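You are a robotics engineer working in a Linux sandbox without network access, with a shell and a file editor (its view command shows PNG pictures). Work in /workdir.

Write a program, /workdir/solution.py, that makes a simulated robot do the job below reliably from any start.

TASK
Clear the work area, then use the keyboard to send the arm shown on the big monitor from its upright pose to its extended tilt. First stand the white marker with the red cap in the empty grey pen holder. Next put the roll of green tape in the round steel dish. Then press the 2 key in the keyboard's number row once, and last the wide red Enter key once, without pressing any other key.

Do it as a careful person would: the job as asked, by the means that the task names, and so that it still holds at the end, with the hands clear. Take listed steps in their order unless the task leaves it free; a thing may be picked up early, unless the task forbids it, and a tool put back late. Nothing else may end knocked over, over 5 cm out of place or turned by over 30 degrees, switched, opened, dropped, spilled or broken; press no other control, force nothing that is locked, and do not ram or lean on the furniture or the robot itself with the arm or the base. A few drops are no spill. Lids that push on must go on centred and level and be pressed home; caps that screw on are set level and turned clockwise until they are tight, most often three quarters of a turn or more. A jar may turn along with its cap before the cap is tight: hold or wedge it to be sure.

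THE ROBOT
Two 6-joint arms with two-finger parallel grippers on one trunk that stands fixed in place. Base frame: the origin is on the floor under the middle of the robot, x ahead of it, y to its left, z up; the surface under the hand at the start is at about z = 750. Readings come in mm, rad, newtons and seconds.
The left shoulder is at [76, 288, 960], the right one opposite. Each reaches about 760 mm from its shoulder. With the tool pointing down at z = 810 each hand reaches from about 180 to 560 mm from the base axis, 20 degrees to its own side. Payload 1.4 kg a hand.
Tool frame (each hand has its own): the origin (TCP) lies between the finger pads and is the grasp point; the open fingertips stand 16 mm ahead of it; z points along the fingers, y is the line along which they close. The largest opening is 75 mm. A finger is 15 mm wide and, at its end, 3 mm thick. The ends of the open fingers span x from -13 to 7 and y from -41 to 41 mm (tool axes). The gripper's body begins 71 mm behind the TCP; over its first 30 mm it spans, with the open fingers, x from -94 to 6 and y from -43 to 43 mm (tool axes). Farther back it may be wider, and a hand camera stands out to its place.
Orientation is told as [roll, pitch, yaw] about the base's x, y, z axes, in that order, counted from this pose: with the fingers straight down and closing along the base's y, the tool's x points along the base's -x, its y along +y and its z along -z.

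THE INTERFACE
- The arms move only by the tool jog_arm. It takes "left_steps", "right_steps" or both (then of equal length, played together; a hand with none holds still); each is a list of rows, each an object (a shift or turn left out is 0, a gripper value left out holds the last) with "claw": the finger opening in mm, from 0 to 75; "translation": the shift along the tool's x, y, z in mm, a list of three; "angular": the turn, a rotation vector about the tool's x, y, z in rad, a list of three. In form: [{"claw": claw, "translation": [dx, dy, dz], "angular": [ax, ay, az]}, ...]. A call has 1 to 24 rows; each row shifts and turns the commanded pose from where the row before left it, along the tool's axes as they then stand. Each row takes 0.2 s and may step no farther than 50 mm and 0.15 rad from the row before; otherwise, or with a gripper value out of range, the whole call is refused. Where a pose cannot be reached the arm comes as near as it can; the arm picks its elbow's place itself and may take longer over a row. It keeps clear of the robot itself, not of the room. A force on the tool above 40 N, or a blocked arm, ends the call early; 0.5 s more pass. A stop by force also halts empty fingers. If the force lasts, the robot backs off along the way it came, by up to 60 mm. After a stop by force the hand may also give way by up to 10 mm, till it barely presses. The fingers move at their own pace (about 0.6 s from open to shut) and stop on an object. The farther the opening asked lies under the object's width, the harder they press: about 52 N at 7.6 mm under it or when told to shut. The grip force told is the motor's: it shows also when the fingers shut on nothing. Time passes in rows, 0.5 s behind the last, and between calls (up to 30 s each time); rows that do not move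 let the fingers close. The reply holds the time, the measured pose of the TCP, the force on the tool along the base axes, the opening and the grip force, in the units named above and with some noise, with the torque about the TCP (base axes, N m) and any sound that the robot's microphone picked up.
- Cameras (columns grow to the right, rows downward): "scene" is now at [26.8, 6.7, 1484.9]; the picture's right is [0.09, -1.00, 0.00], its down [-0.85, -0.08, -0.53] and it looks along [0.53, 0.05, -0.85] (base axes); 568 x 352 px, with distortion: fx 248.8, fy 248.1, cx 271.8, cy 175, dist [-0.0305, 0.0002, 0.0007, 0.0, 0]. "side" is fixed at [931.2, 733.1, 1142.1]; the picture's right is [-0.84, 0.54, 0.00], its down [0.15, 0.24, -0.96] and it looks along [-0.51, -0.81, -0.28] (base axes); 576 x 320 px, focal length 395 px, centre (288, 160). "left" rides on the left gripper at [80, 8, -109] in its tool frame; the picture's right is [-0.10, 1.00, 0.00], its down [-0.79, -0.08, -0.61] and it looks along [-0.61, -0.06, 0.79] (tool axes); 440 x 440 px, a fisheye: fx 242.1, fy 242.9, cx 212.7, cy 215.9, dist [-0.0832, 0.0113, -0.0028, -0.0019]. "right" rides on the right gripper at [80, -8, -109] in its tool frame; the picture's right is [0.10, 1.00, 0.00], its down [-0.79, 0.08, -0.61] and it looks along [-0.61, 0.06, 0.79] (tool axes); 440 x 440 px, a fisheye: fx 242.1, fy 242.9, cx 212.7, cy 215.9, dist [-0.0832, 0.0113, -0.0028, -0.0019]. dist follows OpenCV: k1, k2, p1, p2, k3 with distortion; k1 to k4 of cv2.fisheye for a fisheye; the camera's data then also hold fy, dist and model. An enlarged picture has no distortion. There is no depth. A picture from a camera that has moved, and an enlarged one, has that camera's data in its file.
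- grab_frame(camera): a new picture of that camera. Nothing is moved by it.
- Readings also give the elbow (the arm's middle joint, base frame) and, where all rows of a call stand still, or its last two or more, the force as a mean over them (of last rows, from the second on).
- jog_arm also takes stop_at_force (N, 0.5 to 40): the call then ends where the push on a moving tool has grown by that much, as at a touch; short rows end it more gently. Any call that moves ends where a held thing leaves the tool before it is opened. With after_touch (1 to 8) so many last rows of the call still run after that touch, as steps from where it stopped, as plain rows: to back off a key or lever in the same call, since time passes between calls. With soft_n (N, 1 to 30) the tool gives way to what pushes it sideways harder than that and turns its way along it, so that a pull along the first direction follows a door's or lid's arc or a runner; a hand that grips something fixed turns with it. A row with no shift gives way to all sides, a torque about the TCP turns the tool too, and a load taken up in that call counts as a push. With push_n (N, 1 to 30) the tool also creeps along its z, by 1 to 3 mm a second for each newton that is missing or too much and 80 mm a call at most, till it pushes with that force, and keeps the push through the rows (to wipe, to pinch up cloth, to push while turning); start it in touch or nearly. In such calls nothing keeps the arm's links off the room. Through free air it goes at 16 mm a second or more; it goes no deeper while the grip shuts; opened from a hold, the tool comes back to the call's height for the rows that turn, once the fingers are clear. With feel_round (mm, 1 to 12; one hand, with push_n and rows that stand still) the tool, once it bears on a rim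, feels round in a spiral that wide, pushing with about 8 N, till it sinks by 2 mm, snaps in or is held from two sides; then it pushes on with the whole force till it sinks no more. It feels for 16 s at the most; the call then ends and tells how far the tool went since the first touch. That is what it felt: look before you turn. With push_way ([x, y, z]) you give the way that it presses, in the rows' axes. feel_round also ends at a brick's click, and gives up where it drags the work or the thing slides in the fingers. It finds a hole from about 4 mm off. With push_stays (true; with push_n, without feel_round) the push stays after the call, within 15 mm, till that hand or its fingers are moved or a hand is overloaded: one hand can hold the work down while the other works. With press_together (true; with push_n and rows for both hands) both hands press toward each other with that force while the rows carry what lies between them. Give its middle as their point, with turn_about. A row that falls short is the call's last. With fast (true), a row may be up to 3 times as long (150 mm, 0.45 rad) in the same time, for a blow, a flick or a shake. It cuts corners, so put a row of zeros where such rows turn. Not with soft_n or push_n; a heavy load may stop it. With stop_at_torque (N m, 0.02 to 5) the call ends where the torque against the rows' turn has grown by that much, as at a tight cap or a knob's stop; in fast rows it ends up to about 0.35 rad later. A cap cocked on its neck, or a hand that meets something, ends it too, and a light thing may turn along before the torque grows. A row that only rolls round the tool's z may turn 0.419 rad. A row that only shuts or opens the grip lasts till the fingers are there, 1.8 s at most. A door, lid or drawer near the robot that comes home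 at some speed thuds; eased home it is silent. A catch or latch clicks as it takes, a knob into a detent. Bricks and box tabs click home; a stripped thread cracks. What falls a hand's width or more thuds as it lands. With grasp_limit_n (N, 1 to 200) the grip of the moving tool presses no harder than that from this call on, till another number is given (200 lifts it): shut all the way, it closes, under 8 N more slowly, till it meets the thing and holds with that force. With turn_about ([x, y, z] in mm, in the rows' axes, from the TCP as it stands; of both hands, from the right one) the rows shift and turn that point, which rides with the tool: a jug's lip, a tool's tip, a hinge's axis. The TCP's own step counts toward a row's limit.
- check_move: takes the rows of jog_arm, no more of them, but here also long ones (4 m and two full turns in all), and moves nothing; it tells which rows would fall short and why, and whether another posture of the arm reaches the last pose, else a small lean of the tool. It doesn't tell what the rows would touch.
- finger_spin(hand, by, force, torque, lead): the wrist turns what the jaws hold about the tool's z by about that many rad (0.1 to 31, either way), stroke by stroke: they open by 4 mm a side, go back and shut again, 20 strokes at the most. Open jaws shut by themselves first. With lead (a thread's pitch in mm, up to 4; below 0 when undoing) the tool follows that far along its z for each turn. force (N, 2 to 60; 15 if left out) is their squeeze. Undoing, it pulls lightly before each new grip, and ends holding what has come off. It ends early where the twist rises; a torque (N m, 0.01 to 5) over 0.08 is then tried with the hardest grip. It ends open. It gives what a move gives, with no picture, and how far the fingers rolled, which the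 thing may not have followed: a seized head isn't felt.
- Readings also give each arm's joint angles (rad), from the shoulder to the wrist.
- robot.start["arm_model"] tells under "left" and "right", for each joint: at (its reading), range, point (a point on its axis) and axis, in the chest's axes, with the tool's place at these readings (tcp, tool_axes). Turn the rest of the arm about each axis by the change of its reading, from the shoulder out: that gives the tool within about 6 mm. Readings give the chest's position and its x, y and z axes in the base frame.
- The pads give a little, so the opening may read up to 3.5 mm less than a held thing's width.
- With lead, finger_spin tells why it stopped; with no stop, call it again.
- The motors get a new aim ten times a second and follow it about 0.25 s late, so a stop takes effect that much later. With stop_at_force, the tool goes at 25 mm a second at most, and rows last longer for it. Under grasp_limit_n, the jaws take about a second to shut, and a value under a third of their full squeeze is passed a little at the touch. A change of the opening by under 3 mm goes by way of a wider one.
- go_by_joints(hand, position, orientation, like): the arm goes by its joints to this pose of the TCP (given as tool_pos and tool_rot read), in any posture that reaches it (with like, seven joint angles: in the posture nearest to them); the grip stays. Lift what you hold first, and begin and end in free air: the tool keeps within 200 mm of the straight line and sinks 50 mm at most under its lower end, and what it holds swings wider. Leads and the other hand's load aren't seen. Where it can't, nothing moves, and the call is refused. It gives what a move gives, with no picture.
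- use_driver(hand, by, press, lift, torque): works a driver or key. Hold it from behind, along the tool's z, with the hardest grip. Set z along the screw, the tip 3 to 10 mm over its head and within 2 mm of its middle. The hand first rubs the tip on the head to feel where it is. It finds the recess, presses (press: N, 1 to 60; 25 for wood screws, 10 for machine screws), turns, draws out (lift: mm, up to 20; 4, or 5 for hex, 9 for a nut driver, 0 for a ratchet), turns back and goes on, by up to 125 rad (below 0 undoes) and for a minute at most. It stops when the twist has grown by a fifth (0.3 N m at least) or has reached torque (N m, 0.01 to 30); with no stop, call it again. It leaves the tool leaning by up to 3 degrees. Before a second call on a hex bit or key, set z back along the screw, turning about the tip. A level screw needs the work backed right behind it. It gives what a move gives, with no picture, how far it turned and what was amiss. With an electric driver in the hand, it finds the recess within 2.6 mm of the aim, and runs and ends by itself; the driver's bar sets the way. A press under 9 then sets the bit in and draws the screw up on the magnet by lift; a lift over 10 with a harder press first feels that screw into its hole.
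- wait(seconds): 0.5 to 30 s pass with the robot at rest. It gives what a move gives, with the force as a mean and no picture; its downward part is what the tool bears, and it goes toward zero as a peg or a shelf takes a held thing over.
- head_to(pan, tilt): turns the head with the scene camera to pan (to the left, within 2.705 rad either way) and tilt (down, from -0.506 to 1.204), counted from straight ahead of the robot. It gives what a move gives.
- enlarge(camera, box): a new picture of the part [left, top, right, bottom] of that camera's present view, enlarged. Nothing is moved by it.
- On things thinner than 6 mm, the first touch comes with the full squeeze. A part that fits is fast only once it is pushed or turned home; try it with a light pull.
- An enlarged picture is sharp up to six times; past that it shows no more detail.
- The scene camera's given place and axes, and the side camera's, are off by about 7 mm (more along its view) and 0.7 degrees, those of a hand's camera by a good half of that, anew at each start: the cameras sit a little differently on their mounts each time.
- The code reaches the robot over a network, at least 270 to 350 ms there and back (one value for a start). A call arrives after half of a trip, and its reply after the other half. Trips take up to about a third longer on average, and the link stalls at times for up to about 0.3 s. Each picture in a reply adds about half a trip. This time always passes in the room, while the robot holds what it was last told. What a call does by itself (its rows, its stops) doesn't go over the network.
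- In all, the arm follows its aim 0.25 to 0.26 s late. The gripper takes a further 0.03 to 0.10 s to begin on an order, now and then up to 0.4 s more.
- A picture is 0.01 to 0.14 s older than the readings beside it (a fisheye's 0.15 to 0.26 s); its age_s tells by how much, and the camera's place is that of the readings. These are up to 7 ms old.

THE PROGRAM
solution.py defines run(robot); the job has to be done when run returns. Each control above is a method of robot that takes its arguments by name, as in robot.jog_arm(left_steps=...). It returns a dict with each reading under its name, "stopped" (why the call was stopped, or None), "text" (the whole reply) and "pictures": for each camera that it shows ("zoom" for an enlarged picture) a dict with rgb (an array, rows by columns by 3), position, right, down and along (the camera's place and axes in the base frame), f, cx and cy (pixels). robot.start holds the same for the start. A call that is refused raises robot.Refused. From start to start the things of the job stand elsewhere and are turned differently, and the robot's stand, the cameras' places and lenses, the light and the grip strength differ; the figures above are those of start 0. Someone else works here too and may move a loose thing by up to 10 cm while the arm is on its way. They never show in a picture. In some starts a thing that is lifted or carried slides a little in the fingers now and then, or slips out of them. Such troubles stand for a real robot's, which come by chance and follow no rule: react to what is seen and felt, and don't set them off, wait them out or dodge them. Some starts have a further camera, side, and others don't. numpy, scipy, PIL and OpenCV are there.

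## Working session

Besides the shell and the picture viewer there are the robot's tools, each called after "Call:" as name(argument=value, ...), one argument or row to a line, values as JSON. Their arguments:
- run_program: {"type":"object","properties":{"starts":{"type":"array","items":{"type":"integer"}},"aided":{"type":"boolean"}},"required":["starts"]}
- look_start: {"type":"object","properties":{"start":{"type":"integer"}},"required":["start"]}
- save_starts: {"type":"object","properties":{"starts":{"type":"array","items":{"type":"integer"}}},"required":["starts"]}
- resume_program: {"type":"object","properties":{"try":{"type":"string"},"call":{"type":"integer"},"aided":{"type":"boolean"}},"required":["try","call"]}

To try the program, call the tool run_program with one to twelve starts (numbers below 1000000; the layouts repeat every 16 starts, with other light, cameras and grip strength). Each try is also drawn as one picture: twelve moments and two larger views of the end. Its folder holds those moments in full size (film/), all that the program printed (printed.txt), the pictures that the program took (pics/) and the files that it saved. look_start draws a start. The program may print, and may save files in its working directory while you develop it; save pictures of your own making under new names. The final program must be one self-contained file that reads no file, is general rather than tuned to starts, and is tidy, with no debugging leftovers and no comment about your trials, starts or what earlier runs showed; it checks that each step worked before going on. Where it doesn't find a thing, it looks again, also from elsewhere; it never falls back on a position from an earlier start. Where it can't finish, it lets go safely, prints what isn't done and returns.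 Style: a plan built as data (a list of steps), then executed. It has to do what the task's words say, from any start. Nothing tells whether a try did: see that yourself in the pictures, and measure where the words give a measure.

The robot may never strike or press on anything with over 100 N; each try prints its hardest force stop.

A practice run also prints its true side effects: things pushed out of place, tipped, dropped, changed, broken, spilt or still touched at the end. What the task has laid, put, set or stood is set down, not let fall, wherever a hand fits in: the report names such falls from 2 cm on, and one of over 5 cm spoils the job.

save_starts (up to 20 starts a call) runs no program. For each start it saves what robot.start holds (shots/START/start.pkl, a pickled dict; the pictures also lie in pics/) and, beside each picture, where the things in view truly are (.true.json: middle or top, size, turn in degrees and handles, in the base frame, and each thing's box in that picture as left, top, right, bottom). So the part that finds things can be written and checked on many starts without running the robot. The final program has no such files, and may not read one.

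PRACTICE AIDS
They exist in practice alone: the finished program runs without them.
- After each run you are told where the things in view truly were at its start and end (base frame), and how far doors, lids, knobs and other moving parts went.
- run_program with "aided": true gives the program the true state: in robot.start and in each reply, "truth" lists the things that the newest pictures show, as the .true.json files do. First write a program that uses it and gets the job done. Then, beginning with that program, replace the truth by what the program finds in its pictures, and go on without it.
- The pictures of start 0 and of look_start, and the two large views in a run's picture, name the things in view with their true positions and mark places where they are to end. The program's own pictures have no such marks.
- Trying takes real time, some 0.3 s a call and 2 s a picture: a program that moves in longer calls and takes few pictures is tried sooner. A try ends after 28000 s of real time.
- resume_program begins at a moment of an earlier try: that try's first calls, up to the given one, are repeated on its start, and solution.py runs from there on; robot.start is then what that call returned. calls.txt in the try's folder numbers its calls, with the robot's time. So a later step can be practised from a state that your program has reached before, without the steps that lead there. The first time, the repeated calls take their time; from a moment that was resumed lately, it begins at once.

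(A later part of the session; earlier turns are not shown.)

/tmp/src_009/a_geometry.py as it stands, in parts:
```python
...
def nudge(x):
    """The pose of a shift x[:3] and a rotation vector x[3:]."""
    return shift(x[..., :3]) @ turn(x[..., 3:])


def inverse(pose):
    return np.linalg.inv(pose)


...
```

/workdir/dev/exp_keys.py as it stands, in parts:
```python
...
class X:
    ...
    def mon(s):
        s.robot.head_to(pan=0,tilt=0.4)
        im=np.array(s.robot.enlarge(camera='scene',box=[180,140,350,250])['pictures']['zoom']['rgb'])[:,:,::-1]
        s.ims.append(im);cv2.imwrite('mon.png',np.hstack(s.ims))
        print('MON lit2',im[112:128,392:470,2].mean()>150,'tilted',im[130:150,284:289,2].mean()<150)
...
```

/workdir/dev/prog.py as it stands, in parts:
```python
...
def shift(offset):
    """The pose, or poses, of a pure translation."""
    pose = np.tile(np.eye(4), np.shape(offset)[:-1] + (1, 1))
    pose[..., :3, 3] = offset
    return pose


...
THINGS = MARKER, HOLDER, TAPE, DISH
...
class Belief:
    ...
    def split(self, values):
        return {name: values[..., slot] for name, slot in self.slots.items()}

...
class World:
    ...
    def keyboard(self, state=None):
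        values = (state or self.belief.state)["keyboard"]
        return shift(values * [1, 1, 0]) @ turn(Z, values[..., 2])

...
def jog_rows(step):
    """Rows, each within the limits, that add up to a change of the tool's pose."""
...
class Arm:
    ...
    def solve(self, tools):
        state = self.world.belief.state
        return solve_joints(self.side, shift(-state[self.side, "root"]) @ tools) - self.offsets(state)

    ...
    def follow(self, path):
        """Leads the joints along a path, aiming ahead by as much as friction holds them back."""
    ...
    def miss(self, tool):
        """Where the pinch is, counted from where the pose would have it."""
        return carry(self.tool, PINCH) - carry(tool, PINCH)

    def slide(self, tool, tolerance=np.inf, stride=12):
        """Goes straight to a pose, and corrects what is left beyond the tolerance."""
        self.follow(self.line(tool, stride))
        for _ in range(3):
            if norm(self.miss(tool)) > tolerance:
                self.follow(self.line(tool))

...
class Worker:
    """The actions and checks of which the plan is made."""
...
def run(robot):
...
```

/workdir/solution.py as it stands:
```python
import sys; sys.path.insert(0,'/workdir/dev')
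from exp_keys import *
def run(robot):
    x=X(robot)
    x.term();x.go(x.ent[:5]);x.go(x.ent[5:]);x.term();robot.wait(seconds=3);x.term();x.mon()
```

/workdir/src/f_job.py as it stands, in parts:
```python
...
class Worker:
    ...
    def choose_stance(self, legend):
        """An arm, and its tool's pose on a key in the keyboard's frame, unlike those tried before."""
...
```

Call:
resume_program(
  try="011_start18",
  call=203,
)

```text
start 18: the program ran to its end; ended at 365 s after 11 calls; force stops 0; side effects: none; picture: runs/019_start18/film.png
truly, at the start (base frame, mm): marker pen middle [528.0, -340.0, 759.0], turned -47.0 degrees; pen holder middle [509.0, -90.0, 797.0], turned -75.0 degrees; insulating tape middle [646.0, 3.0, 775.0], turned -90.0 degrees; steel parts dish middle [645.0, 240.0, 771.0], turned -90.0 degrees; two key middle [521.0, 396.0, 786.0], slid to -0.0 (shut 0.0, open 4.0); enter key middle [483.0, 180.0, 783.0], slid to -0.0 (shut 0.0, open 4.0); bolt middle [350.0, -520.0, 759.0], turned -10.0 degrees; bolt middle [340.0, -555.0, 759.0], turned 7.0 degrees; nut middle [425.0, -515.0, 754.0], turned -90.0 degrees; run switch middle [417.0, -611.0, 794.0], turned to -22.0 degrees (shut -22.0, open 22.0); nut middle [435.0, -545.0, 754.0], turned -70.0 degrees; washer middle [470.0, -520.0, 751.0], turned -90.0 degrees; washer middle [490.0, -550.0, 751.0], turned -90.0 degrees; motor test jig middle [435.0, -660.0, 780.0], turned -90.0 degrees; test disc middle [435.0, -700.0, 822.0], turned to -0.0 degrees (shut 0.0, open 360.0); supply lead middle [620.0, -531.0, 753.0]
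truly, at the end (base frame, mm): marker pen middle [511.0, -95.0, 821.0], turned 90.0 degrees; pen holder middle [509.0, -90.0, 797.0], turned -75.0 degrees; insulating tape middle [642.0, 240.0, 773.0], turned -75.0 degrees; steel parts dish middle [645.0, 240.0, 771.0], turned -90.0 degrees; two key middle [521.0, 396.0, 786.0], slid to -0.0 (shut 0.0, open 4.0); enter key middle [483.0, 180.0, 783.0], slid to -0.0 (shut 0.0, open 4.0); right shift key middle [464.0, 184.0, 782.0], slid to -0.0 (shut 0.0, open 4.0); backslash key middle [502.0, 172.0, 784.0], slid to -0.0 (shut 0.0, open 4.0); close bracket key middle [502.0, 196.0, 784.0], slid to -0.0 (shut 0.0, open 4.0); quote key middle [483.0, 210.0, 783.0], slid to -0.0 (shut 0.0, open 4.0); right ctrl key middle [445.0, 170.0, 780.0], slid to -0.0 (shut 0.0, open 4.0); menu key middle [445.0, 194.0, 780.0], slid to -0.0 (shut 0.0, open 4.0); backspace key middle [521.0, 177.0, 786.0], slid to -0.0 (shut 0.0, open 4.0); open bracket key middle [502.0, 215.0, 784.0], slid to -0.0 (shut 0.0, open 4.0); delete key middle [502.0, 144.0, 784.0], slid to -0.0 (shut 0.0, open 4.0); slash key middle [464.0, 220.0, 781.0], slid to -0.0 (shut 0.0, open 4.0)
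truly, parts that move: two key slides from 0 (shut) to 4 (open) mm: -0 at the start, -0 to -0 on the way, -0 at the end; enter key slides from 0 (shut) to 4 (open) mm: -0 at the start, -0 to 3.6 on the way, -0 at the end; run switch turns from -22 (shut) to 22 (open) degrees: -22 at the start, -22 to -22 on the way, -22 at the end; test disc turns from 0 (shut) to 360 (open) degrees: -0 at the start, -0 to -0 on the way, -0 at the end; right shift key slides from 0 (shut) to 4 (open) mm: -0 at the start, -0 to -0 on the way, -0 at the end; backslash key slides from 0 (shut) to 4 (open) mm: -0 at the start, -0 to -0 on the way, -0 at the end; close bracket key slides from 0 (shut) to 4 (open) mm: -0 at the start, -0 to -0 on the way, -0 at the end; quote key slides from 0 (shut) to 4 (open) mm: -0 at the start, -0 to -0 on the way, -0 at the end
353.4 [481.9, 179.9, 799.9] [1.1, 0.3, 4.2] click [] 
355.1 [477.7, 181.9, 839.7] [0.1, -0.3, -2.7] None [] 
MON lit2 True tilted False
```

View /workdir/runs/019_start18/term.png

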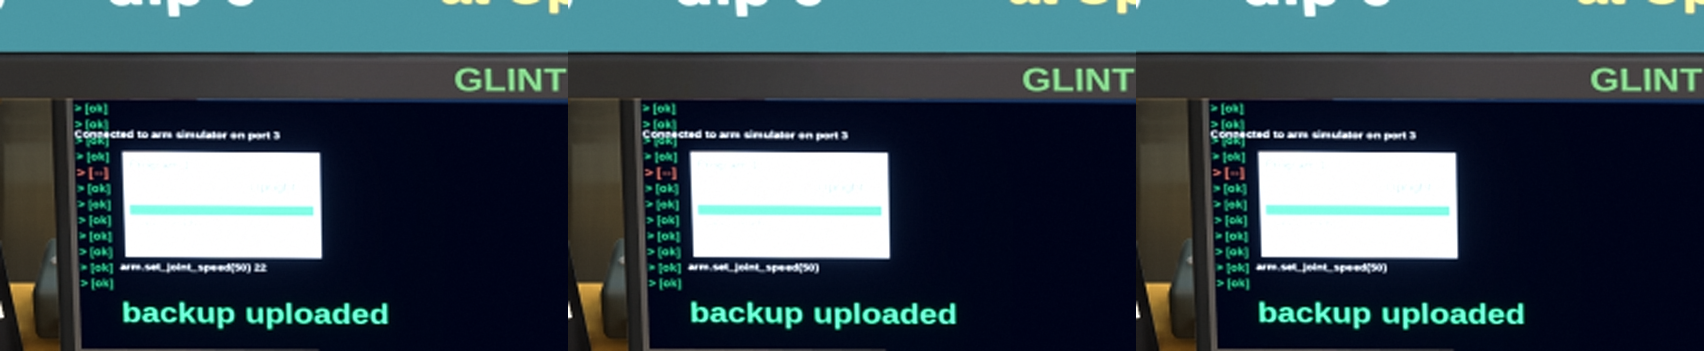

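```bash
cd /workdir; cp dev/prog.py solution.py; cat dev/replay.py; cat > dev/snap.py <<'E'
"""snap.py RUN CALL: replays a log up to a call and pickles the worker's knowledge."""
import sys,pickle
sys.path.insert(0,'/workdir/dev')
import prog
from prog import *
class Stop(BaseException): pass
class Rep:
    class Refused(Exception): pass
    def __init__(s,L,n): s.L=L;s.i=0;s.n=n;s.start=L[0][2]
    def __getattr__(s,name):
        def f(**k):
            if s.i==s.n: raise Stop
            s.i+=1;c,a,r=s.L[s.i];assert c==name,(s.i,c,name)
            if s.i==s.n: s.aims=[(a.aim.copy(),a.lag.copy()) for a in s.w.arms]
            return r
        return f
def restore(robot,path):
    S=pickle.load(open(path,'rb'))
    class R: start=S['start']
    w=Worker(R);W=w.world;W.robot=robot;W.readings.update(S['readings']);W.belief.estimate=S['estimate']
    W.headings={t:S['headings'][t.name] for t in THINGS if t.name in S['headings']};W.keyboard_known=True;W.holder_filled=S['filled']
    w.eyes.frames=S['frames'];w.calibrated=list(w.arms)
    for a,(aim,lag) in zip(w.arms,S['aims']): a.aim,a.lag,a.aim_exact=aim,lag,True
    return w
if __name__=='__main__':
    L=pickle.load(open(f'/workdir/runs/{sys.argv[1]}/log.pkl','rb'));rep=Rep(L,int(sys.argv[2]))
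    init=Worker.__init__
    def grab(s,r): init(s,r);rep.w=s
    Worker.__init__=grab
    try: prog.run(rep)
    except Stop: pass
    w=rep.w;W=w.world
    pickle.dump(dict(start=rep.start,readings=W.readings,estimate=W.belief.estimate,headings={t.name:h for t,h in W.headings.items()},filled=W.holder_filled,frames=w.eyes.frames,aims=rep.aims),open(f'/workdir/dev/snap_{sys.argv[1]}_{sys.argv[2]}.pkl','wb'))
E
time python dev/snap.py 011_start18 184
```

```text
"""Replays a recorded run offline against the present program, as long as the calls agree by name."""
import sys,pickle,harness,prog
from harness import *
class End(BaseException): pass
class Play:
    class Refused(Exception): pass
    def __init__(s,folder): s.L=pickle.load(open(folder+'/log.pkl','rb'));s.start=s.L[0][2];s.i=1
    def __getattr__(s,name):
        def f(**k):
            if s.i>=len(s.L) or s.L[s.i][0]!=name or s.L[s.i][1].get('camera')!=k.get('camera'): raise End(f'diverged at {s.i}: {name}')
            r=s.L[s.i][2];s.i+=1
            if isinstance(r,str): raise s.Refused(r)
            return r
        return f
if __name__=='__main__':
    try: prog.run(Rec(Play(sys.argv[1])))
    except End as e: print(e)
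    save('/workdir/pics')
Done: find the things and calibrate the arms
Done: stand the marker in the pen holder
Done: put the tape in the dish
real	0m33.322s
user	0m35.154s
sys	0m0.279s
```

```bash
cd /workdir; cat > dev/exp2.py <<'E'
import sys; sys.path.insert(0,'/workdir/dev')
from snap import *
np.set_printoptions(precision=1,suppress=True,linewidth=200)
class Y_:
    def __init__(s,robot,path='/workdir/dev/snap_011_start18_184.pkl'):
        s.robot=robot;s.w=w=restore(robot,path);s.st={}
        for k in('2','Enter'): s.arm,s.st[k]=w.choose_stance(k)
        s.key='2';s.rng=np.random.default_rng(1);s.ims=[];robot.head_to(pan=0,tilt=0.4);s.off=np.zeros(3)
    def at(s,h): return shift(h*Z+s.off)@s.w.world.keyboard()@s.st[s.key]
    def hover(s,jit=1.0):
        s.off=s.rng.uniform(-1,1,3)*jit
        s.arm.slide(s.at(KEY_HOVER),stride=8)
    def path(s,hs):
        s.w.world.sounds.clear();s.arm.follow(s.arm.solve(np.array([s.at(h) for h in hs])))
        return sum(x.count('click') for x in s.w.world.sounds)
    def term(s,tag):
        im=np.array(s.robot.enlarge(camera='scene',box=[226,220,266,238])['pictures']['zoom']['rgb'])[:,:,::-1]
        im=im[125:175].copy();cv2.putText(im,tag,(400,45),0,.5,(0,255,255));s.ims.append(im);cv2.imwrite('term.png',cv2.resize(np.vstack(s.ims),None,fx=2,fy=2,interpolation=cv2.INTER_CUBIC))
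    def clear(s):
        s.key='Enter';s.arm.go(s.at(40));s.hover(0);s.path([4,0,-3,-6]);s.path([0,12,25,40]);s.key='2';s.arm.go(s.at(40))
E
cat > solution.py <<'E'
import sys; sys.path.insert(0,'/workdir/dev')
from exp2 import *
def run(robot):
    y=Y_(robot);n=0
    for i in range(1,31):
        y.hover();n+=y.path([4.6,1.25,-2.1,-5.5,-5.9,3,12,25])
        if i%5==0: y.term(f'V0 {i} {n}')
E
```

```text
(no output)
```

Call:
resume_program(
  try="011_start18",
  call=184,
)

```text
start 18: the program ran to its end; ended at 452 s after 67 calls; force stops 0; side effects: none; picture: runs/020_start18/film.png
truly, at the start (base frame, mm): marker pen middle [528.0, -340.0, 759.0], turned -47.0 degrees; pen holder middle [509.0, -90.0, 797.0], turned -75.0 degrees; insulating tape middle [646.0, 3.0, 775.0], turned -90.0 degrees; steel parts dish middle [645.0, 240.0, 771.0], turned -90.0 degrees; two key middle [521.0, 396.0, 786.0], slid to -0.0 (shut 0.0, open 4.0); enter key middle [483.0, 180.0, 783.0], slid to -0.0 (shut 0.0, open 4.0); bolt middle [350.0, -520.0, 759.0], turned -10.0 degrees; bolt middle [340.0, -555.0, 759.0], turned 7.0 degrees; nut middle [425.0, -515.0, 754.0], turned -90.0 degrees; run switch middle [417.0, -611.0, 794.0], turned to -22.0 degrees (shut -22.0, open 22.0); nut middle [435.0, -545.0, 754.0], turned -70.0 degrees; washer middle [470.0, -520.0, 751.0], turned -90.0 degrees; washer middle [490.0, -550.0, 751.0], turned -90.0 degrees; motor test jig middle [435.0, -660.0, 780.0], turned -90.0 degrees; test disc middle [435.0, -700.0, 822.0], turned to -0.0 degrees (shut 0.0, open 360.0); supply lead middle [620.0, -531.0, 753.0]
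truly, at the end (base frame, mm): marker pen middle [511.0, -95.0, 821.0], turned 90.0 degrees; pen holder middle [509.0, -90.0, 797.0], turned -75.0 degrees; insulating tape middle [642.0, 240.0, 773.0], turned -75.0 degrees; steel parts dish middle [645.0, 240.0, 771.0], turned -90.0 degrees; two key middle [521.0, 396.0, 786.0], slid to -0.0 (shut 0.0, open 4.0); enter key middle [483.0, 180.0, 783.0], slid to -0.0 (shut 0.0, open 4.0); three key middle [521.0, 377.0, 786.0], slid to -0.0 (shut 0.0, open 4.0); letter w key middle [502.0, 387.0, 784.0], slid to -0.0 (shut 0.0, open 4.0); one key middle [521.0, 415.0, 786.0], slid to -0.0 (shut 0.0, open 4.0); letter q key middle [502.0, 406.0, 784.0], slid to -0.0 (shut 0.0, open 4.0); f one key middle [546.0, 396.0, 788.0], slid to -0.0 (shut 0.0, open 4.0); f two key middle [546.0, 377.0, 788.0], slid to -0.0 (shut 0.0, open 4.0); letter e key middle [502.0, 368.0, 784.0], slid to -0.0 (shut 0.0, open 4.0); four key middle [521.0, 358.0, 786.0], slid to -0.0 (shut 0.0, open 4.0); letter a key middle [483.0, 401.0, 783.0], slid to -0.0 (shut 0.0, open 4.0); backtick key middle [521.0, 434.0, 786.0], slid to -0.0 (shut 0.0, open 4.0)
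truly, parts that move: two key slides from 0 (shut) to 4 (open) mm: -0 at the start, -0 to -0 on the way, -0 at the end; enter key slides from 0 (shut) to 4 (open) mm: -0 at the start, -0 to -0 on the way, -0 at the end; run switch turns from -22 (shut) to 22 (open) degrees: -22 at the start, -22 to -22 on the way, -22 at the end; test disc turns from 0 (shut) to 360 (open) degrees: -0 at the start, -0 to -0 on the way, -0 at the end; three key slides from 0 (shut) to 4 (open) mm: -0 at the start, -0 to -0 on the way, -0 at the end; one key slides from 0 (shut) to 4 (open) mm: -0 at the start, -0 to -0 on the way, -0 at the end; letter w key slides from 0 (shut) to 4 (open) mm: -0 at the start, -0 to -0 on the way, -0 at the end; letter q key slides from 0 (shut) to 4 (open) mm: -0 at the start, -0 to -0 on the way, -0 at the end
```

View /workdir/runs/020_start18/term.png

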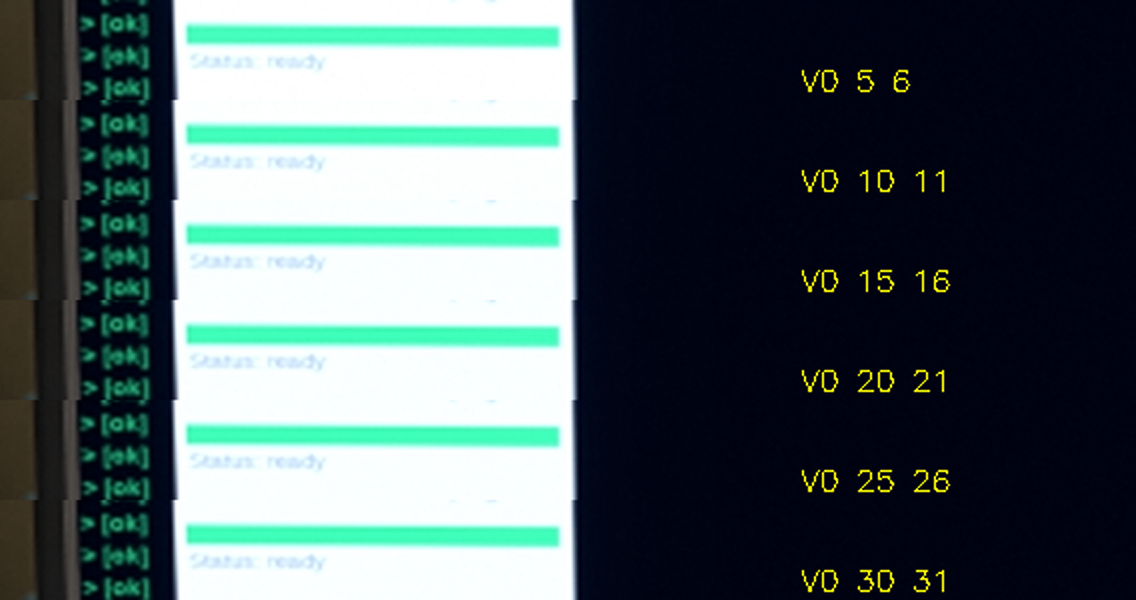

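```bash
cd /workdir; sed -i 's/im\[125:175\]/im[180:215]/; s/(400,45)/(400,33)/' dev/exp2.py; python -c "
import cv2,numpy as np,glob
fs=sorted(glob.glob('runs/020_start18/pics/*zoom.png'))[-6:]
cv2.imwrite('pics/m.png',cv2.resize(np.vstack([cv2.imread(f)[180:215] for f in fs]),None,fx=2,fy=2,interpolation=2))"
```

```text
(no output)
```

View /workdir/pics/m.png

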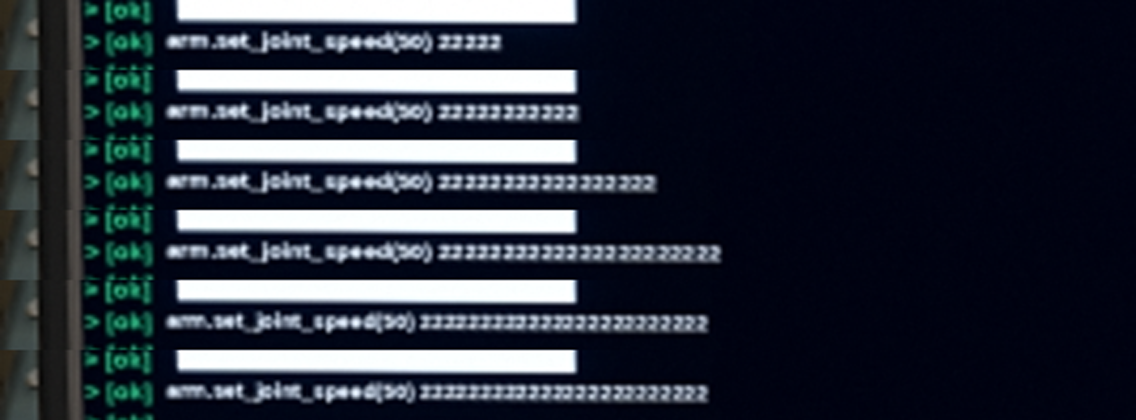

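```bash
cd /workdir; cat >> dev/exp2.py <<'E'
    def count(s,tag):
        s.term(tag);im=s.ims[-1][16:27,:395].min(2)>110
        return (np.nonzero(im.any(0))[0].max()-218)/6.42
    def trial(s,tag,calls,batches=3,n=16):
        out=[]
        for b in range(batches):
            c=0
            for i in range(n):
                s.hover()
                for hs in calls: c+=hs(s) if callable(hs) else s.path(hs)
            out.append(f'{s.count(tag):.1f}/{c}');s.clear()
        print(tag,n,out,flush=True)
E
cat > solution.py <<'E'
import sys; sys.path.insert(0,'/workdir/dev')
from exp2 import *
def run(robot):
    y=Y_(robot);D=[4.6,1.25,-2.1,-5.5,-5.9];U=[3,12,20]
    y.trial('V0',[D+U])
    y.trial('split',[D,U])
    y.trial('slowup',[D+[-4.5,-3,-1.5,0,2,5,12,20]])
    y.trial('slowdown',[[5,3,1.5,0,-1.4,-2.8,-4.2,-5.5,-5.9]+U])
    y.trial('deep',[[4.6,1.25,-2.1,-5.5,-8.5,-9]+U])
    y.trial('fastdown',[[1,-5.5,-5.9]+U])
E
```

```text
(no output)
```

Call:
resume_program(
  try="011_start18",
  call=184,
)

```text
start 18: the program ran to its end; ended at 2006 s after 733 calls; force stops 0; side effects: none; picture: runs/021_start18/film.png
truly, at the start (base frame, mm): marker pen middle [528.0, -340.0, 759.0], turned -47.0 degrees; pen holder middle [509.0, -90.0, 797.0], turned -75.0 degrees; insulating tape middle [646.0, 3.0, 775.0], turned -90.0 degrees; steel parts dish middle [645.0, 240.0, 771.0], turned -90.0 degrees; two key middle [521.0, 396.0, 786.0], slid to -0.0 (shut 0.0, open 4.0); enter key middle [483.0, 180.0, 783.0], slid to -0.0 (shut 0.0, open 4.0); bolt middle [350.0, -520.0, 759.0], turned -10.0 degrees; bolt middle [340.0, -555.0, 759.0], turned 7.0 degrees; nut middle [425.0, -515.0, 754.0], turned -90.0 degrees; run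 switch middle [417.0, -611.0, 794.0], turned to -22.0 degrees (shut -22.0, open 22.0); nut middle [435.0, -545.0, 754.0], turned -70.0 degrees; washer middle [470.0, -520.0, 751.0], turned -90.0 degrees; washer middle [490.0, -550.0, 751.0], turned -90.0 degrees; motor test jig middle [435.0, -660.0, 780.0], turned -90.0 degrees; test disc middle [435.0, -700.0, 822.0], turned to -0.0 degrees (shut 0.0, open 360.0); supply lead middle [620.0, -531.0, 753.0]
truly, at the end (base frame, mm): marker pen middle [511.0, -95.0, 821.0], turned 90.0 degrees; pen holder middle [509.0, -90.0, 797.0], turned -75.0 degrees; insulating tape middle [642.0, 240.0, 773.0], turned -75.0 degrees; steel parts dish middle [645.0, 240.0, 771.0], turned -90.0 degrees; two key middle [521.0, 396.0, 786.0], slid to -0.0 (shut 0.0, open 4.0); enter key middle [483.0, 180.0, 783.0], slid to -0.0 (shut 0.0, open 4.0); four key middle [521.0, 358.0, 786.0], slid to -0.0 (shut 0.0, open 4.0); f three key middle [546.0, 358.0, 788.0], slid to -0.0 (shut 0.0, open 4.0); three key middle [521.0, 377.0, 786.0], slid to -0.0 (shut 0.0, open 4.0); f two key middle [546.0, 377.0, 788.0], slid to -0.0 (shut 0.0, open 4.0); five key middle [521.0, 339.0, 786.0], slid to -0.0 (shut 0.0, open 4.0); f four key middle [546.0, 339.0, 788.0], slid to -0.0 (shut 0.0, open 4.0); letter e key middle [502.0, 368.0, 784.0], slid to -0.0 (shut 0.0, open 4.0); letter r key middle [502.0, 349.0, 784.0], slid to -0.0 (shut 0.0, open 4.0); f one key middle [546.0, 396.0, 788.0], slid to -0.0 (shut 0.0, open 4.0); letter w key middle [502.0, 387.0, 784.0], slid to -0.0 (shut 0.0, open 4.0)
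truly, parts that move: two key slides from 0 (shut) to 4 (open) mm: -0 at the start, -0 to 3.3 on the way, -0 at the end; enter key slides from 0 (shut) to 4 (open) mm: -0 at the start, -0 to 3.6 on the way, -0 at the end; run switch turns from -22 (shut) to 22 (open) degrees: -22 at the start, -22 to -22 on the way, -22 at the end; test disc turns from 0 (shut) to 360 (open) degrees: -0 at the start, -0 to -0 on the way, -0 at the end; three key slides from 0 (shut) to 4 (open) mm: -0 at the start, -0 to 0.2 on the way, -0 at the end; one key slides from 0 (shut) to 4 (open) mm: -0 at the start, -0 to -0 on the way, -0 at the end; letter w key slides from 0 (shut) to 4 (open) mm: -0 at the start, -0 to -0 on the way, -0 at the end; letter q key slides from 0 (shut) to 4 (open) mm: -0 at the start, -0 to -0 on the way, -0 at the end
V0 16 ['16.8/18', '16.8/16', '15.9/17']
split 16 ['10.0/7', '10.0/0', '10.0/0']
slowup 16 ['10.0/0', '10.0/0', '10.0/0']
slowdown 16 ['10.0/0', '10.0/0', '10.0/0']
deep 16 ['10.0/0', '10.0/0', '10.0/0']
fastdown 16 ['10.0/0', '10.0/0', '10.0/0']
```

```bash
cd /workdir; cat > solution.py <<'E'
import sys; sys.path.insert(0,'/workdir/dev')
from exp2 import *
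def run(robot):
    y=Y_(robot);D=[4.6,1.25,-2.1,-5.5,-5.9];U=[3,12,20];a=y.arm
    def p(h): 
        t=y.w.world.readings['text'].split('\n')
        return f"{a.miss(y.at(h))} {[l for l in t if not l.startswith(('left','right','chest','head','clock'))]}"
    for i in range(9):
        y.hover(0);s=p(8);y.path(D);s+=p(-5.9);y.path(U);print(s,p(20),a.lag*1000)
E
```

```text
(no output)
```

Call:
resume_program(
  try="011_start18",
  call=184,
)

```text
start 18: the program ran to its end; ended at 366 s after 28 calls; force stops 0; side effects: none; picture: runs/022_start18/film.png
truly, at the start (base frame, mm): marker pen middle [528.0, -340.0, 759.0], turned -47.0 degrees; pen holder middle [509.0, -90.0, 797.0], turned -75.0 degrees; insulating tape middle [646.0, 3.0, 775.0], turned -90.0 degrees; steel parts dish middle [645.0, 240.0, 771.0], turned -90.0 degrees; two key middle [521.0, 396.0, 786.0], slid to -0.0 (shut 0.0, open 4.0); enter key middle [483.0, 180.0, 783.0], slid to -0.0 (shut 0.0, open 4.0); bolt middle [350.0, -520.0, 759.0], turned -10.0 degrees; bolt middle [340.0, -555.0, 759.0], turned 7.0 degrees; nut middle [425.0, -515.0, 754.0], turned -90.0 degrees; run switch middle [417.0, -611.0, 794.0], turned to -22.0 degrees (shut -22.0, open 22.0); nut middle [435.0, -545.0, 754.0], turned -70.0 degrees; washer middle [470.0, -520.0, 751.0], turned -90.0 degrees; washer middle [490.0, -550.0, 751.0], turned -90.0 degrees; motor test jig middle [435.0, -660.0, 780.0], turned -90.0 degrees; test disc middle [435.0, -700.0, 822.0], turned to -0.0 degrees (shut 0.0, open 360.0); supply lead middle [620.0, -531.0, 753.0]
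truly, at the end (base frame, mm): marker pen middle [511.0, -95.0, 821.0], turned 90.0 degrees; pen holder middle [509.0, -90.0, 797.0], turned -75.0 degrees; insulating tape middle [642.0, 240.0, 773.0], turned -75.0 degrees; steel parts dish middle [645.0, 240.0, 771.0], turned -90.0 degrees; two key middle [521.0, 396.0, 786.0], slid to -0.0 (shut 0.0, open 4.0); enter key middle [483.0, 180.0, 783.0], slid to -0.0 (shut 0.0, open 4.0); three key middle [521.0, 377.0, 786.0], slid to -0.0 (shut 0.0, open 4.0); letter w key middle [502.0, 387.0, 784.0], slid to -0.0 (shut 0.0, open 4.0); one key middle [521.0, 415.0, 786.0], slid to -0.0 (shut 0.0, open 4.0); letter q key middle [502.0, 406.0, 784.0], slid to -0.0 (shut 0.0, open 4.0); f one key middle [546.0, 396.0, 788.0], slid to -0.0 (shut 0.0, open 4.0); f two key middle [546.0, 377.0, 788.0], slid to -0.0 (shut 0.0, open 4.0); letter e key middle [502.0, 368.0, 784.0], slid to -0.0 (shut 0.0, open 4.0); four key middle [521.0, 358.0, 786.0], slid to -0.0 (shut 0.0, open 4.0); letter a key middle [483.0, 401.0, 783.0], slid to -0.0 (shut 0.0, open 4.0); tab key middle [502.0, 430.0, 784.0], slid to -0.0 (shut 0.0, open 4.0)
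truly, parts that move: two key slides from 0 (shut) to 4 (open) mm: -0 at the start, -0 to 3.6 on the way, -0 at the end; enter key slides from 0 (shut) to 4 (open) mm: -0 at the start, -0 to -0 on the way, -0 at the end; run switch turns from -22 (shut) to 22 (open) degrees: -22 at the start, -22 to -22 on the way, -22 at the end; test disc turns from 0 (shut) to 360 (open) degrees: -0 at the start, -0 to -0 on the way, -0 at the end; three key slides from 0 (shut) to 4 (open) mm: -0 at the start, -0 to -0 on the way, -0 at the end; one key slides from 0 (shut) to 4 (open) mm: -0 at the start, -0 to -0 on the way, -0 at the end; letter w key slides from 0 (shut) to 4 (open) mm: -0 at the start, -0 to -0 on the way, -0 at the end; letter q key slides from 0 (shut) to 4 (open) mm: -0 at the start, -0 to -0 on the way, -0 at the end
[-1.1  0.9 -0.9] [][0.5 0.4 3.8] ['heard: click'] [-1.3 -0.  -1.4] [] [ 3.2 14.7  8.6  7.9  4.   2.4]
[-1.7 -0.2 -2.8] [][ 0.2 -0.1  3.4] ['heard: click'] [-1.3  0.4 -0.3] [] [ 3.2 14.4  9.2  9.7  4.   2.4]
[-2.2 -1.1 -3.7] [][-0.1  0.4  3.4] ['heard: click'] [-2.5 -0.3 -0.4] [] [ 3.2 12.9  9.  10.1  4.   2.4]
[-1.7 -0.1 -2.1] [][ 0.1 -0.6  3.4] ['heard: click'] [-2.3 -1.1 -0.3] [] [ 3.2 12.8  9.3 11.2  4.   2.4]
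[-2.4 -0.5 -1.4] [][-1.2 -0.7  3.6] ['heard: click'] [-0.3 -0.5  2.5] [] [ 3.2 16.8  6.6  7.5  4.   2.4]
[-1.3 -0.3 -1.7] [][ 0.7 -0.3  3.5] ['heard: click'] [-1.6 -0.7  1.1] [] [ 3.2 16.8  7.4  7.2  4.   2.4]
[-2.2 -0.2 -2.8] [][-1.7 -0.8  3.1] ['heard: click'] [-0.8 -0.5  1.8] [] [ 3.2 17.3  7.4  7.6  3.2  2.4]
[-1.5 -0.1 -3.4] [][ 0.2 -0.1  3.6] ['heard: click'] [-1.2 -0.6  2.2] [] [ 3.2 14.6  8.4  8.7  3.2  2.4]
[-1.9 -0.2 -2.3] [][-0.6 -0.2  3.4] ['heard: click, click'] [-1.9 -1.3  1.2] [] [ 3.2 14.5  8.4  9.   3.2  2. ]
```

```bash
cd /workdir; ls runs/021_start18/ runs/021_start18/film | head -30; ls runs/021_start18/pics | wc -l; ls runs/021_start18/pics | tail -50 | tr '\n' ' '; awk '{printf "%s ", $2-p; p=$2} END{print ""}' runs/021_start18/calls.txt | cut -d' ' -f 285-345
```

```text
runs/021_start18/:
calls.txt
film
film.png
pics
printed.txt
solution.py
term.png

runs/021_start18/film:
00_319s.png
01_375s.png
02_439s.png
03_544s.png
04_638s.png
05_747s.png
06_877s.png
07_1028s.png
08_1201s.png
09_1481s.png
10_1732s.png
11_2006s.png
38
218_left.json 218_left.png 255_zoom.json 255_zoom.png 297_zoom.json 297_zoom.png 338_zoom.json 338_zoom.png 395_zoom.json 395_zoom.png 451_zoom.json 451_zoom.png 508_zoom.json 508_zoom.png 548_zoom.json 548_zoom.png 588_zoom.json 588_zoom.png 628_zoom.json 628_zoom.png 667_zoom.json 667_zoom.png 707_zoom.json 707_zoom.png 746_zoom.json 746_zoom.png 785_zoom.json 785_zoom.png 824_zoom.json 824_zoom.png 863_zoom.json 863_zoom.png 902_zoom.json 902_zoom.png 941_zoom.json 941_zoom.png 980_zoom.json 980_zoom.png 2.5 1.9 2.4 1.9 2.5 1.8 2.5 1.9 2.4 0.4 3.2 2.2 1.7 1.6 2.9 2.3 1.9 1.4 1.9 1.8 1.5 1.9 1.8 1.5 2 1.9 1.4 1.9 1.9 1.4 2.1 1.9 1.5 1.9 1.8 1.5 2 1.9 1.5 1.8 1.9 1.4 1.9 1.9 1.4 1.9 1.8 1.5 2.1 1.8 1.5 2 1.9 1.4 2.1 1.9 1.4 1.9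 1.8 1.5 2.1
```

View /workdir/runs/021_start18/film.png

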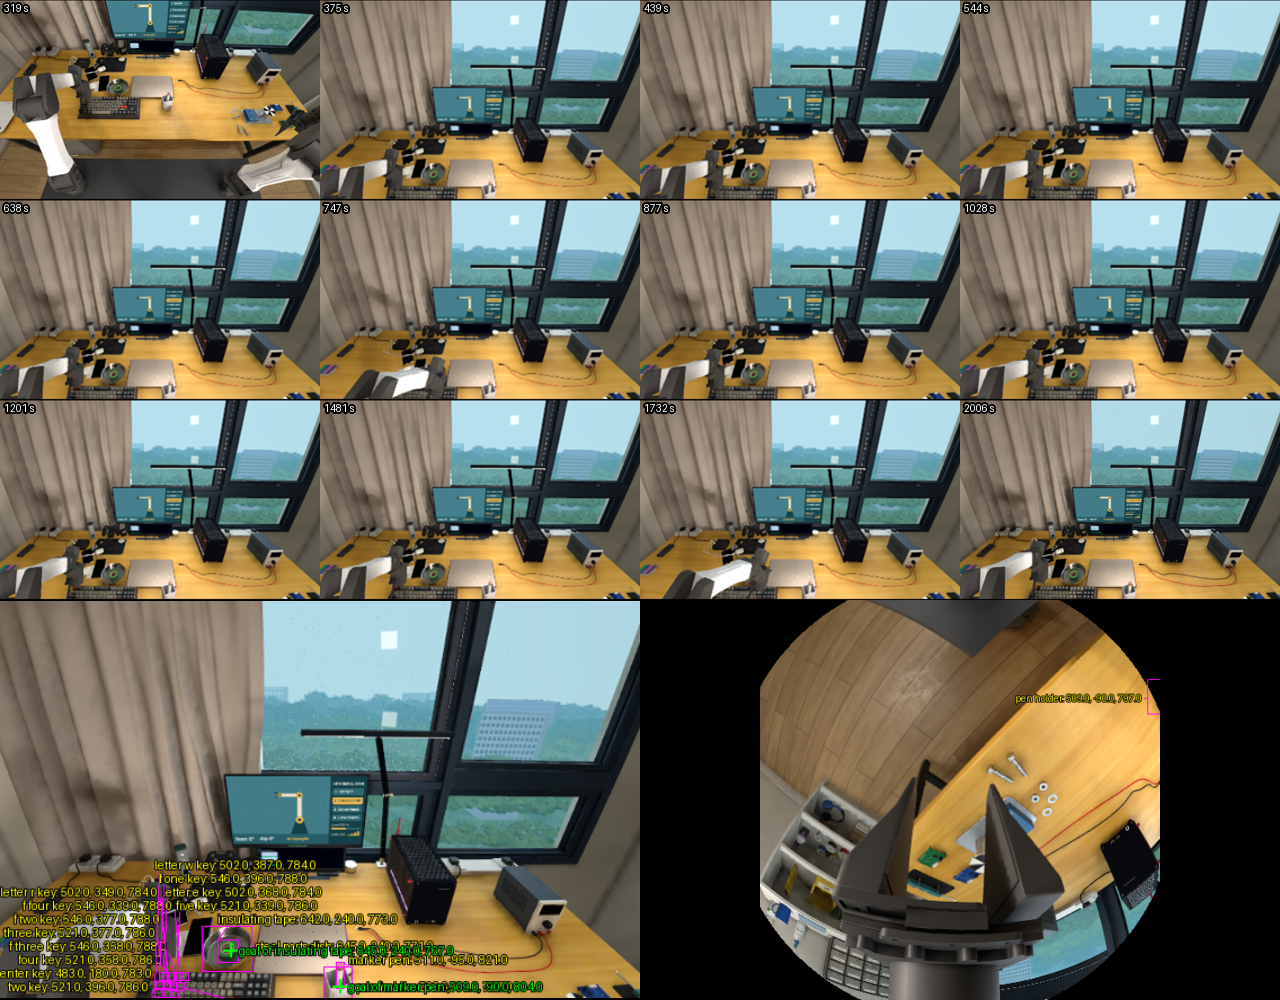

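```bash
cd /workdir; cat > solution.py <<'E'
import sys; sys.path.insert(0,'/workdir/dev')
from exp2 import *
def run(robot):
    y=Y_(robot);a=y.arm;a.slide(y.at(80))
    def go(tag,rows,n):
        for i in range(n): r=robot.jog_arm(left_steps=rows)
        r=robot.jog_arm(left_steps=[{'translation':[10,10,-20]}]*1+[{'translation':[0,0,0]}]+[{'translation':[-5,-5,10]}]*2)
        print(tag,r['left_tool_pos'],r['left_tool_rot'])
    go('none',[],0);go('none',[],0)
    go('tiny t',[{'translation':[0,0.04,0]}]*24,5)
    go('tiny a',[{'angular':[0,0,0.0004]}]*24,5)
    go('tinier a',[{'angular':[0,0,-0.00009]}]*24,5)
    S=nudge(np.array([-14,-1,-18,0.01,0.02,0.01]))
    go('loop',(jog_rows(S)+jog_rows(inverse(S)))*12,2)
    go('calls',[{'translation':[0,0,0]}],20)
    go('loopcalls',jog_rows(S)+jog_rows(inverse(S)),20)
    print(jog_rows(S),jog_rows(inverse(S)))
E
sed -n 1,75p src/a_geometry.py
```

```text
"""Stand the marker in the pen holder, put the tape in the dish, then press 2 and Enter.

The arms' readings are degrees off, so each arm is calibrated on the spot: its camera
reads the keyboard's legends and sees its own fingertips, and a Kalman filter holds the
errors of joints and cameras together with the places of the things. Grips and paths are
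chosen against a collision model, and every step is checked in a picture.

Lengths are in mm, angles in rad, and poses are 4x4 matrices in the base frame.
"""
from dataclasses import dataclass
from functools import partial
from typing import Callable, NamedTuple

import cv2
import numpy as np
from scipy.optimize import least_squares
from scipy.spatial.transform import Rotation

DESK_Z = 750.0
ORIGIN, X, Y, Z = np.eye(4, 3, -1)
TOOL_DOWN = np.diag([-1.0, 1.0, -1.0, 1.0])


class Setback(Exception):
    """An attempt went wrong; the step may be tried again."""


# ---------------------------------------------------------------- geometry

def norm(v):
    return np.linalg.norm(v, axis=-1)


def unit(v):
    return v / (norm(v)[..., None] + 1e-12)


def vectors(x, y, z):
    return np.stack(np.broadcast_arrays(x, y, z), -1).astype(float)


def shift(offset):
    """The pose, or poses, of a pure translation."""
    pose = np.tile(np.eye(4), np.shape(offset)[:-1] + (1, 1))
    pose[..., :3, 3] = offset
    return pose


def turn(axis, angle=1.0):
    """The pose, or poses, of a turn by the rotation vector axis * angle."""
    vector = np.asarray(angle, float)[..., None] * axis
    pose = shift(np.zeros_like(vector))
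    matrices = Rotation.from_rotvec(vector.reshape(-1, 3)).as_matrix()
    pose[..., :3, :3] = matrices.reshape(vector.shape + (3,))
    return pose


def nudge(x):
    """The pose of a shift x[:3] and a rotation vector x[3:]."""
    return shift(x[..., :3]) @ turn(x[..., 3:])


def inverse(pose):
    return np.linalg.inv(pose)


def rotation_vector(pose):
    return Rotation.from_matrix(pose[..., :3, :3]).as_rotvec()


def carry(pose, points):
    """Points moved by a pose, or a list of points moved by each of several poses."""
    origin = pose[..., :3, 3]
    moved = np.asarray(points, float) @ np.swapaxes(pose[..., :3, :3], -1, -2)
    return moved + (origin if pose.ndim == 2 else origin[..., None, :])
```

Call:
resume_program(
  try="011_start18",
  call=184,
)

```text
start 18: the program ran to its end; ended at 480 s after 67 calls; force stops 0; side effects: none; picture: runs/023_start18/film.png
truly, at the start (base frame, mm): marker pen middle [528.0, -340.0, 759.0], turned -47.0 degrees; pen holder middle [509.0, -90.0, 797.0], turned -75.0 degrees; insulating tape middle [646.0, 3.0, 775.0], turned -90.0 degrees; steel parts dish middle [645.0, 240.0, 771.0], turned -90.0 degrees; two key middle [521.0, 396.0, 786.0], slid to -0.0 (shut 0.0, open 4.0); enter key middle [483.0, 180.0, 783.0], slid to -0.0 (shut 0.0, open 4.0); bolt middle [350.0, -520.0, 759.0], turned -10.0 degrees; bolt middle [340.0, -555.0, 759.0], turned 7.0 degrees; nut middle [425.0, -515.0, 754.0], turned -90.0 degrees; run switch middle [417.0, -611.0, 794.0], turned to -22.0 degrees (shut -22.0, open 22.0); nut middle [435.0, -545.0, 754.0], turned -70.0 degrees; washer middle [470.0, -520.0, 751.0], turned -90.0 degrees; washer middle [490.0, -550.0, 751.0], turned -90.0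 degrees; motor test jig middle [435.0, -660.0, 780.0], turned -90.0 degrees; test disc middle [435.0, -700.0, 822.0], turned to -0.0 degrees (shut 0.0, open 360.0); supply lead middle [620.0, -531.0, 753.0]
truly, at the end (base frame, mm): marker pen middle [511.0, -95.0, 821.0], turned 90.0 degrees; pen holder middle [509.0, -90.0, 797.0], turned -75.0 degrees; insulating tape middle [642.0, 240.0, 773.0], turned -75.0 degrees; steel parts dish middle [645.0, 240.0, 771.0], turned -90.0 degrees; two key middle [521.0, 396.0, 786.0], slid to -0.0 (shut 0.0, open 4.0); enter key middle [483.0, 180.0, 783.0], slid to -0.0 (shut 0.0, open 4.0); three key middle [521.0, 377.0, 786.0], slid to -0.0 (shut 0.0, open 4.0); f one key middle [546.0, 396.0, 788.0], slid to -0.0 (shut 0.0, open 4.0); one key middle [521.0, 415.0, 786.0], slid to -0.0 (shut 0.0, open 4.0); letter w key middle [502.0, 387.0, 784.0], slid to -0.0 (shut 0.0, open 4.0); f two key middle [546.0, 377.0, 788.0], slid to -0.0 (shut 0.0, open 4.0); letter q key middle [502.0, 406.0, 784.0], slid to -0.0 (shut 0.0, open 4.0); letter e key middle [502.0, 368.0, 784.0], slid to -0.0 (shut 0.0, open 4.0); four key middle [521.0, 358.0, 786.0], slid to -0.0 (shut 0.0, open 4.0); backtick key middle [521.0, 434.0, 786.0], slid to -0.0 (shut 0.0, open 4.0); tab key middle [502.0, 430.0, 784.0], slid to -0.0 (shut 0.0, open 4.0)
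truly, parts that move: two key slides from 0 (shut) to 4 (open) mm: -0 at the start, -0 to -0 on the way, -0 at the end; enter key slides from 0 (shut) to 4 (open) mm: -0 at the start, -0 to -0 on the way, -0 at the end; run switch turns from -22 (shut) to 22 (open) degrees: -22 at the start, -22 to -22 on the way, -22 at the end; test disc turns from 0 (shut) to 360 (open) degrees: -0 at the start, -0 to -0 on the way, -0 at the end; three key slides from 0 (shut) to 4 (open) mm: -0 at the start, -0 to -0 on the way, -0 at the end; one key slides from 0 (shut) to 4 (open) mm: -0 at the start, -0 to -0 on the way, -0 at the end; letter w key slides from 0 (shut) to 4 (open) mm: -0 at the start, -0 to -0 on the way, -0 at the end; letter q key slides from 0 (shut) to 4 (open) mm: -0 at the start, -0 to -0 on the way, -0 at the end
none [518.3, 397.3, 894.3] [-0.038, -0.445, 0.305]
none [517.7, 397.0, 895.1] [-0.04, -0.443, 0.307]
tiny t [517.4, 397.8, 895.2] [-0.04, -0.443, 0.305]
tiny a [516.9, 397.0, 895.3] [-0.019, -0.447, 0.262]
tinier a [519.1, 397.2, 893.9] [-0.028, -0.445, 0.281]
loop [518.5, 396.5, 895.5] [-0.031, -0.443, 0.286]
calls [518.6, 396.2, 894.7] [-0.032, -0.443, 0.286]
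loopcalls [519.3, 395.5, 894.4] [-0.028, -0.441, 0.279]
[{'translation': [-14.0, -1.0, -18.0], 'angular': [0.009999999999999997, 0.019999999999999993, 0.009999999999999997]}] [{'translation': [13.647535123947513, 1.0430958451230983, 18.266273185806288], 'angular': [-0.009999999999999995, -0.01999999999999999, -0.009999999999999995]}]
```

```bash
cd /workdir; cat > solution.py <<'E'
import sys; sys.path.insert(0,'/workdir/dev')
from exp2 import *
def run(robot):
    y=Y_(robot);a=y.arm;a.slide(y.at(80))
    def go(tag,rows,n):
        for i in range(n): r=robot.jog_arm(left_steps=rows)
        r=robot.jog_arm(left_steps=[{'translation':[10,10,-20]},{'angular':[0,0,.1]},{'angular':[0,0,0]},{'angular':[0,0,-.05]},{'angular':[0,0,-.05]}]+[{'translation':[-5,-5,10]}]*2)
        print(tag,r['left_tool_pos'],r['left_tool_rot'],r['left_joint angles'][-1])
    go('none',[],0)
    go('t .1',[{'translation':[0,0,0.1]}]*24,8)
    go('t -.06',[{'translation':[0,0,-0.06]}]*24,8)
    go('a .00014',[{'angular':[0,0,0.00014]}]*24,15)
E
```

```text
(no output)
```

Call:
resume_program(
  try="011_start18",
  call=184,
)

```text
start 18: the program ran to its end; ended at 509 s after 37 calls; force stops 0; side effects: none; picture: runs/024_start18/film.png
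truly, at the start (base frame, mm): marker pen middle [528.0, -340.0, 759.0], turned -47.0 degrees; pen holder middle [509.0, -90.0, 797.0], turned -75.0 degrees; insulating tape middle [646.0, 3.0, 775.0], turned -90.0 degrees; steel parts dish middle [645.0, 240.0, 771.0], turned -90.0 degrees; two key middle [521.0, 396.0, 786.0], slid to -0.0 (shut 0.0, open 4.0); enter key middle [483.0, 180.0, 783.0], slid to -0.0 (shut 0.0, open 4.0); bolt middle [350.0, -520.0, 759.0], turned -10.0 degrees; bolt middle [340.0, -555.0, 759.0], turned 7.0 degrees; nut middle [425.0, -515.0, 754.0], turned -90.0 degrees; run switch middle [417.0, -611.0, 794.0], turned to -22.0 degrees (shut -22.0, open 22.0); nut middle [435.0, -545.0, 754.0], turned -70.0 degrees; washer middle [470.0, -520.0, 751.0], turned -90.0 degrees; washer middle [490.0, -550.0, 751.0], turned -90.0 degrees; motor test jig middle [435.0, -660.0, 780.0], turned -90.0 degrees; test disc middle [435.0, -700.0, 822.0], turned to -0.0 degrees (shut 0.0, open 360.0); supply lead middle [620.0, -531.0, 753.0]
truly, at the end (base frame, mm): marker pen middle [511.0, -95.0, 821.0], turned 90.0 degrees; pen holder middle [509.0, -90.0, 797.0], turned -75.0 degrees; insulating tape middle [642.0, 240.0, 773.0], turned -75.0 degrees; steel parts dish middle [645.0, 240.0, 771.0], turned -90.0 degrees; two key middle [521.0, 396.0, 786.0], slid to -0.0 (shut 0.0, open 4.0); enter key middle [483.0, 180.0, 783.0], slid to -0.0 (shut 0.0, open 4.0); one key middle [521.0, 415.0, 786.0], slid to -0.0 (shut 0.0, open 4.0); three key middle [521.0, 377.0, 786.0], slid to -0.0 (shut 0.0, open 4.0); f one key middle [546.0, 396.0, 788.0], slid to -0.0 (shut 0.0, open 4.0); letter q key middle [502.0, 406.0, 784.0], slid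 to -0.0 (shut 0.0, open 4.0); letter w key middle [502.0, 387.0, 784.0], slid to -0.0 (shut 0.0, open 4.0); f two key middle [546.0, 377.0, 788.0], slid to -0.0 (shut 0.0, open 4.0); backtick key middle [521.0, 434.0, 786.0], slid to -0.0 (shut 0.0, open 4.0); letter e key middle [502.0, 368.0, 784.0], slid to -0.0 (shut 0.0, open 4.0); four key middle [521.0, 358.0, 786.0], slid to -0.0 (shut 0.0, open 4.0); tab key middle [502.0, 430.0, 784.0], slid to -0.0 (shut 0.0, open 4.0)
truly, parts that move: two key slides from 0 (shut) to 4 (open) mm: -0 at the start, -0 to -0 on the way, -0 at the end; enter key slides from 0 (shut) to 4 (open) mm: -0 at the start, -0 to -0 on the way, -0 at the end; run switch turns from -22 (shut) to 22 (open) degrees: -22 at the start, -22 to -22 on the way, -22 at the end; test disc turns from 0 (shut) to 360 (open) degrees: -0 at the start, -0 to -0 on the way, -0 at the end; three key slides from 0 (shut) to 4 (open) mm: -0 at the start, -0 to -0 on the way, -0 at the end; one key slides from 0 (shut) to 4 (open) mm: -0 at the start, -0 to -0 on the way, -0 at the end; letter w key slides from 0 (shut) to 4 (open) mm: -0 at the start, -0 to -0 on the way, -0 at the end; letter q key slides from 0 (shut) to 4 (open) mm: -0 at the start, -0 to -0 on the way, -0 at the end
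none [517.3, 397.0, 894.3] [-0.042, -0.445, 0.309] 0.084
t .1 [525.4, 397.8, 878.2] [-0.038, -0.445, 0.305] 0.082
t -.06 [517.2, 397.4, 893.5] [-0.038, -0.443, 0.305] 0.079
a .00014 [518.3, 396.9, 895.9] [-0.011, -0.449, 0.237] 0.024
```

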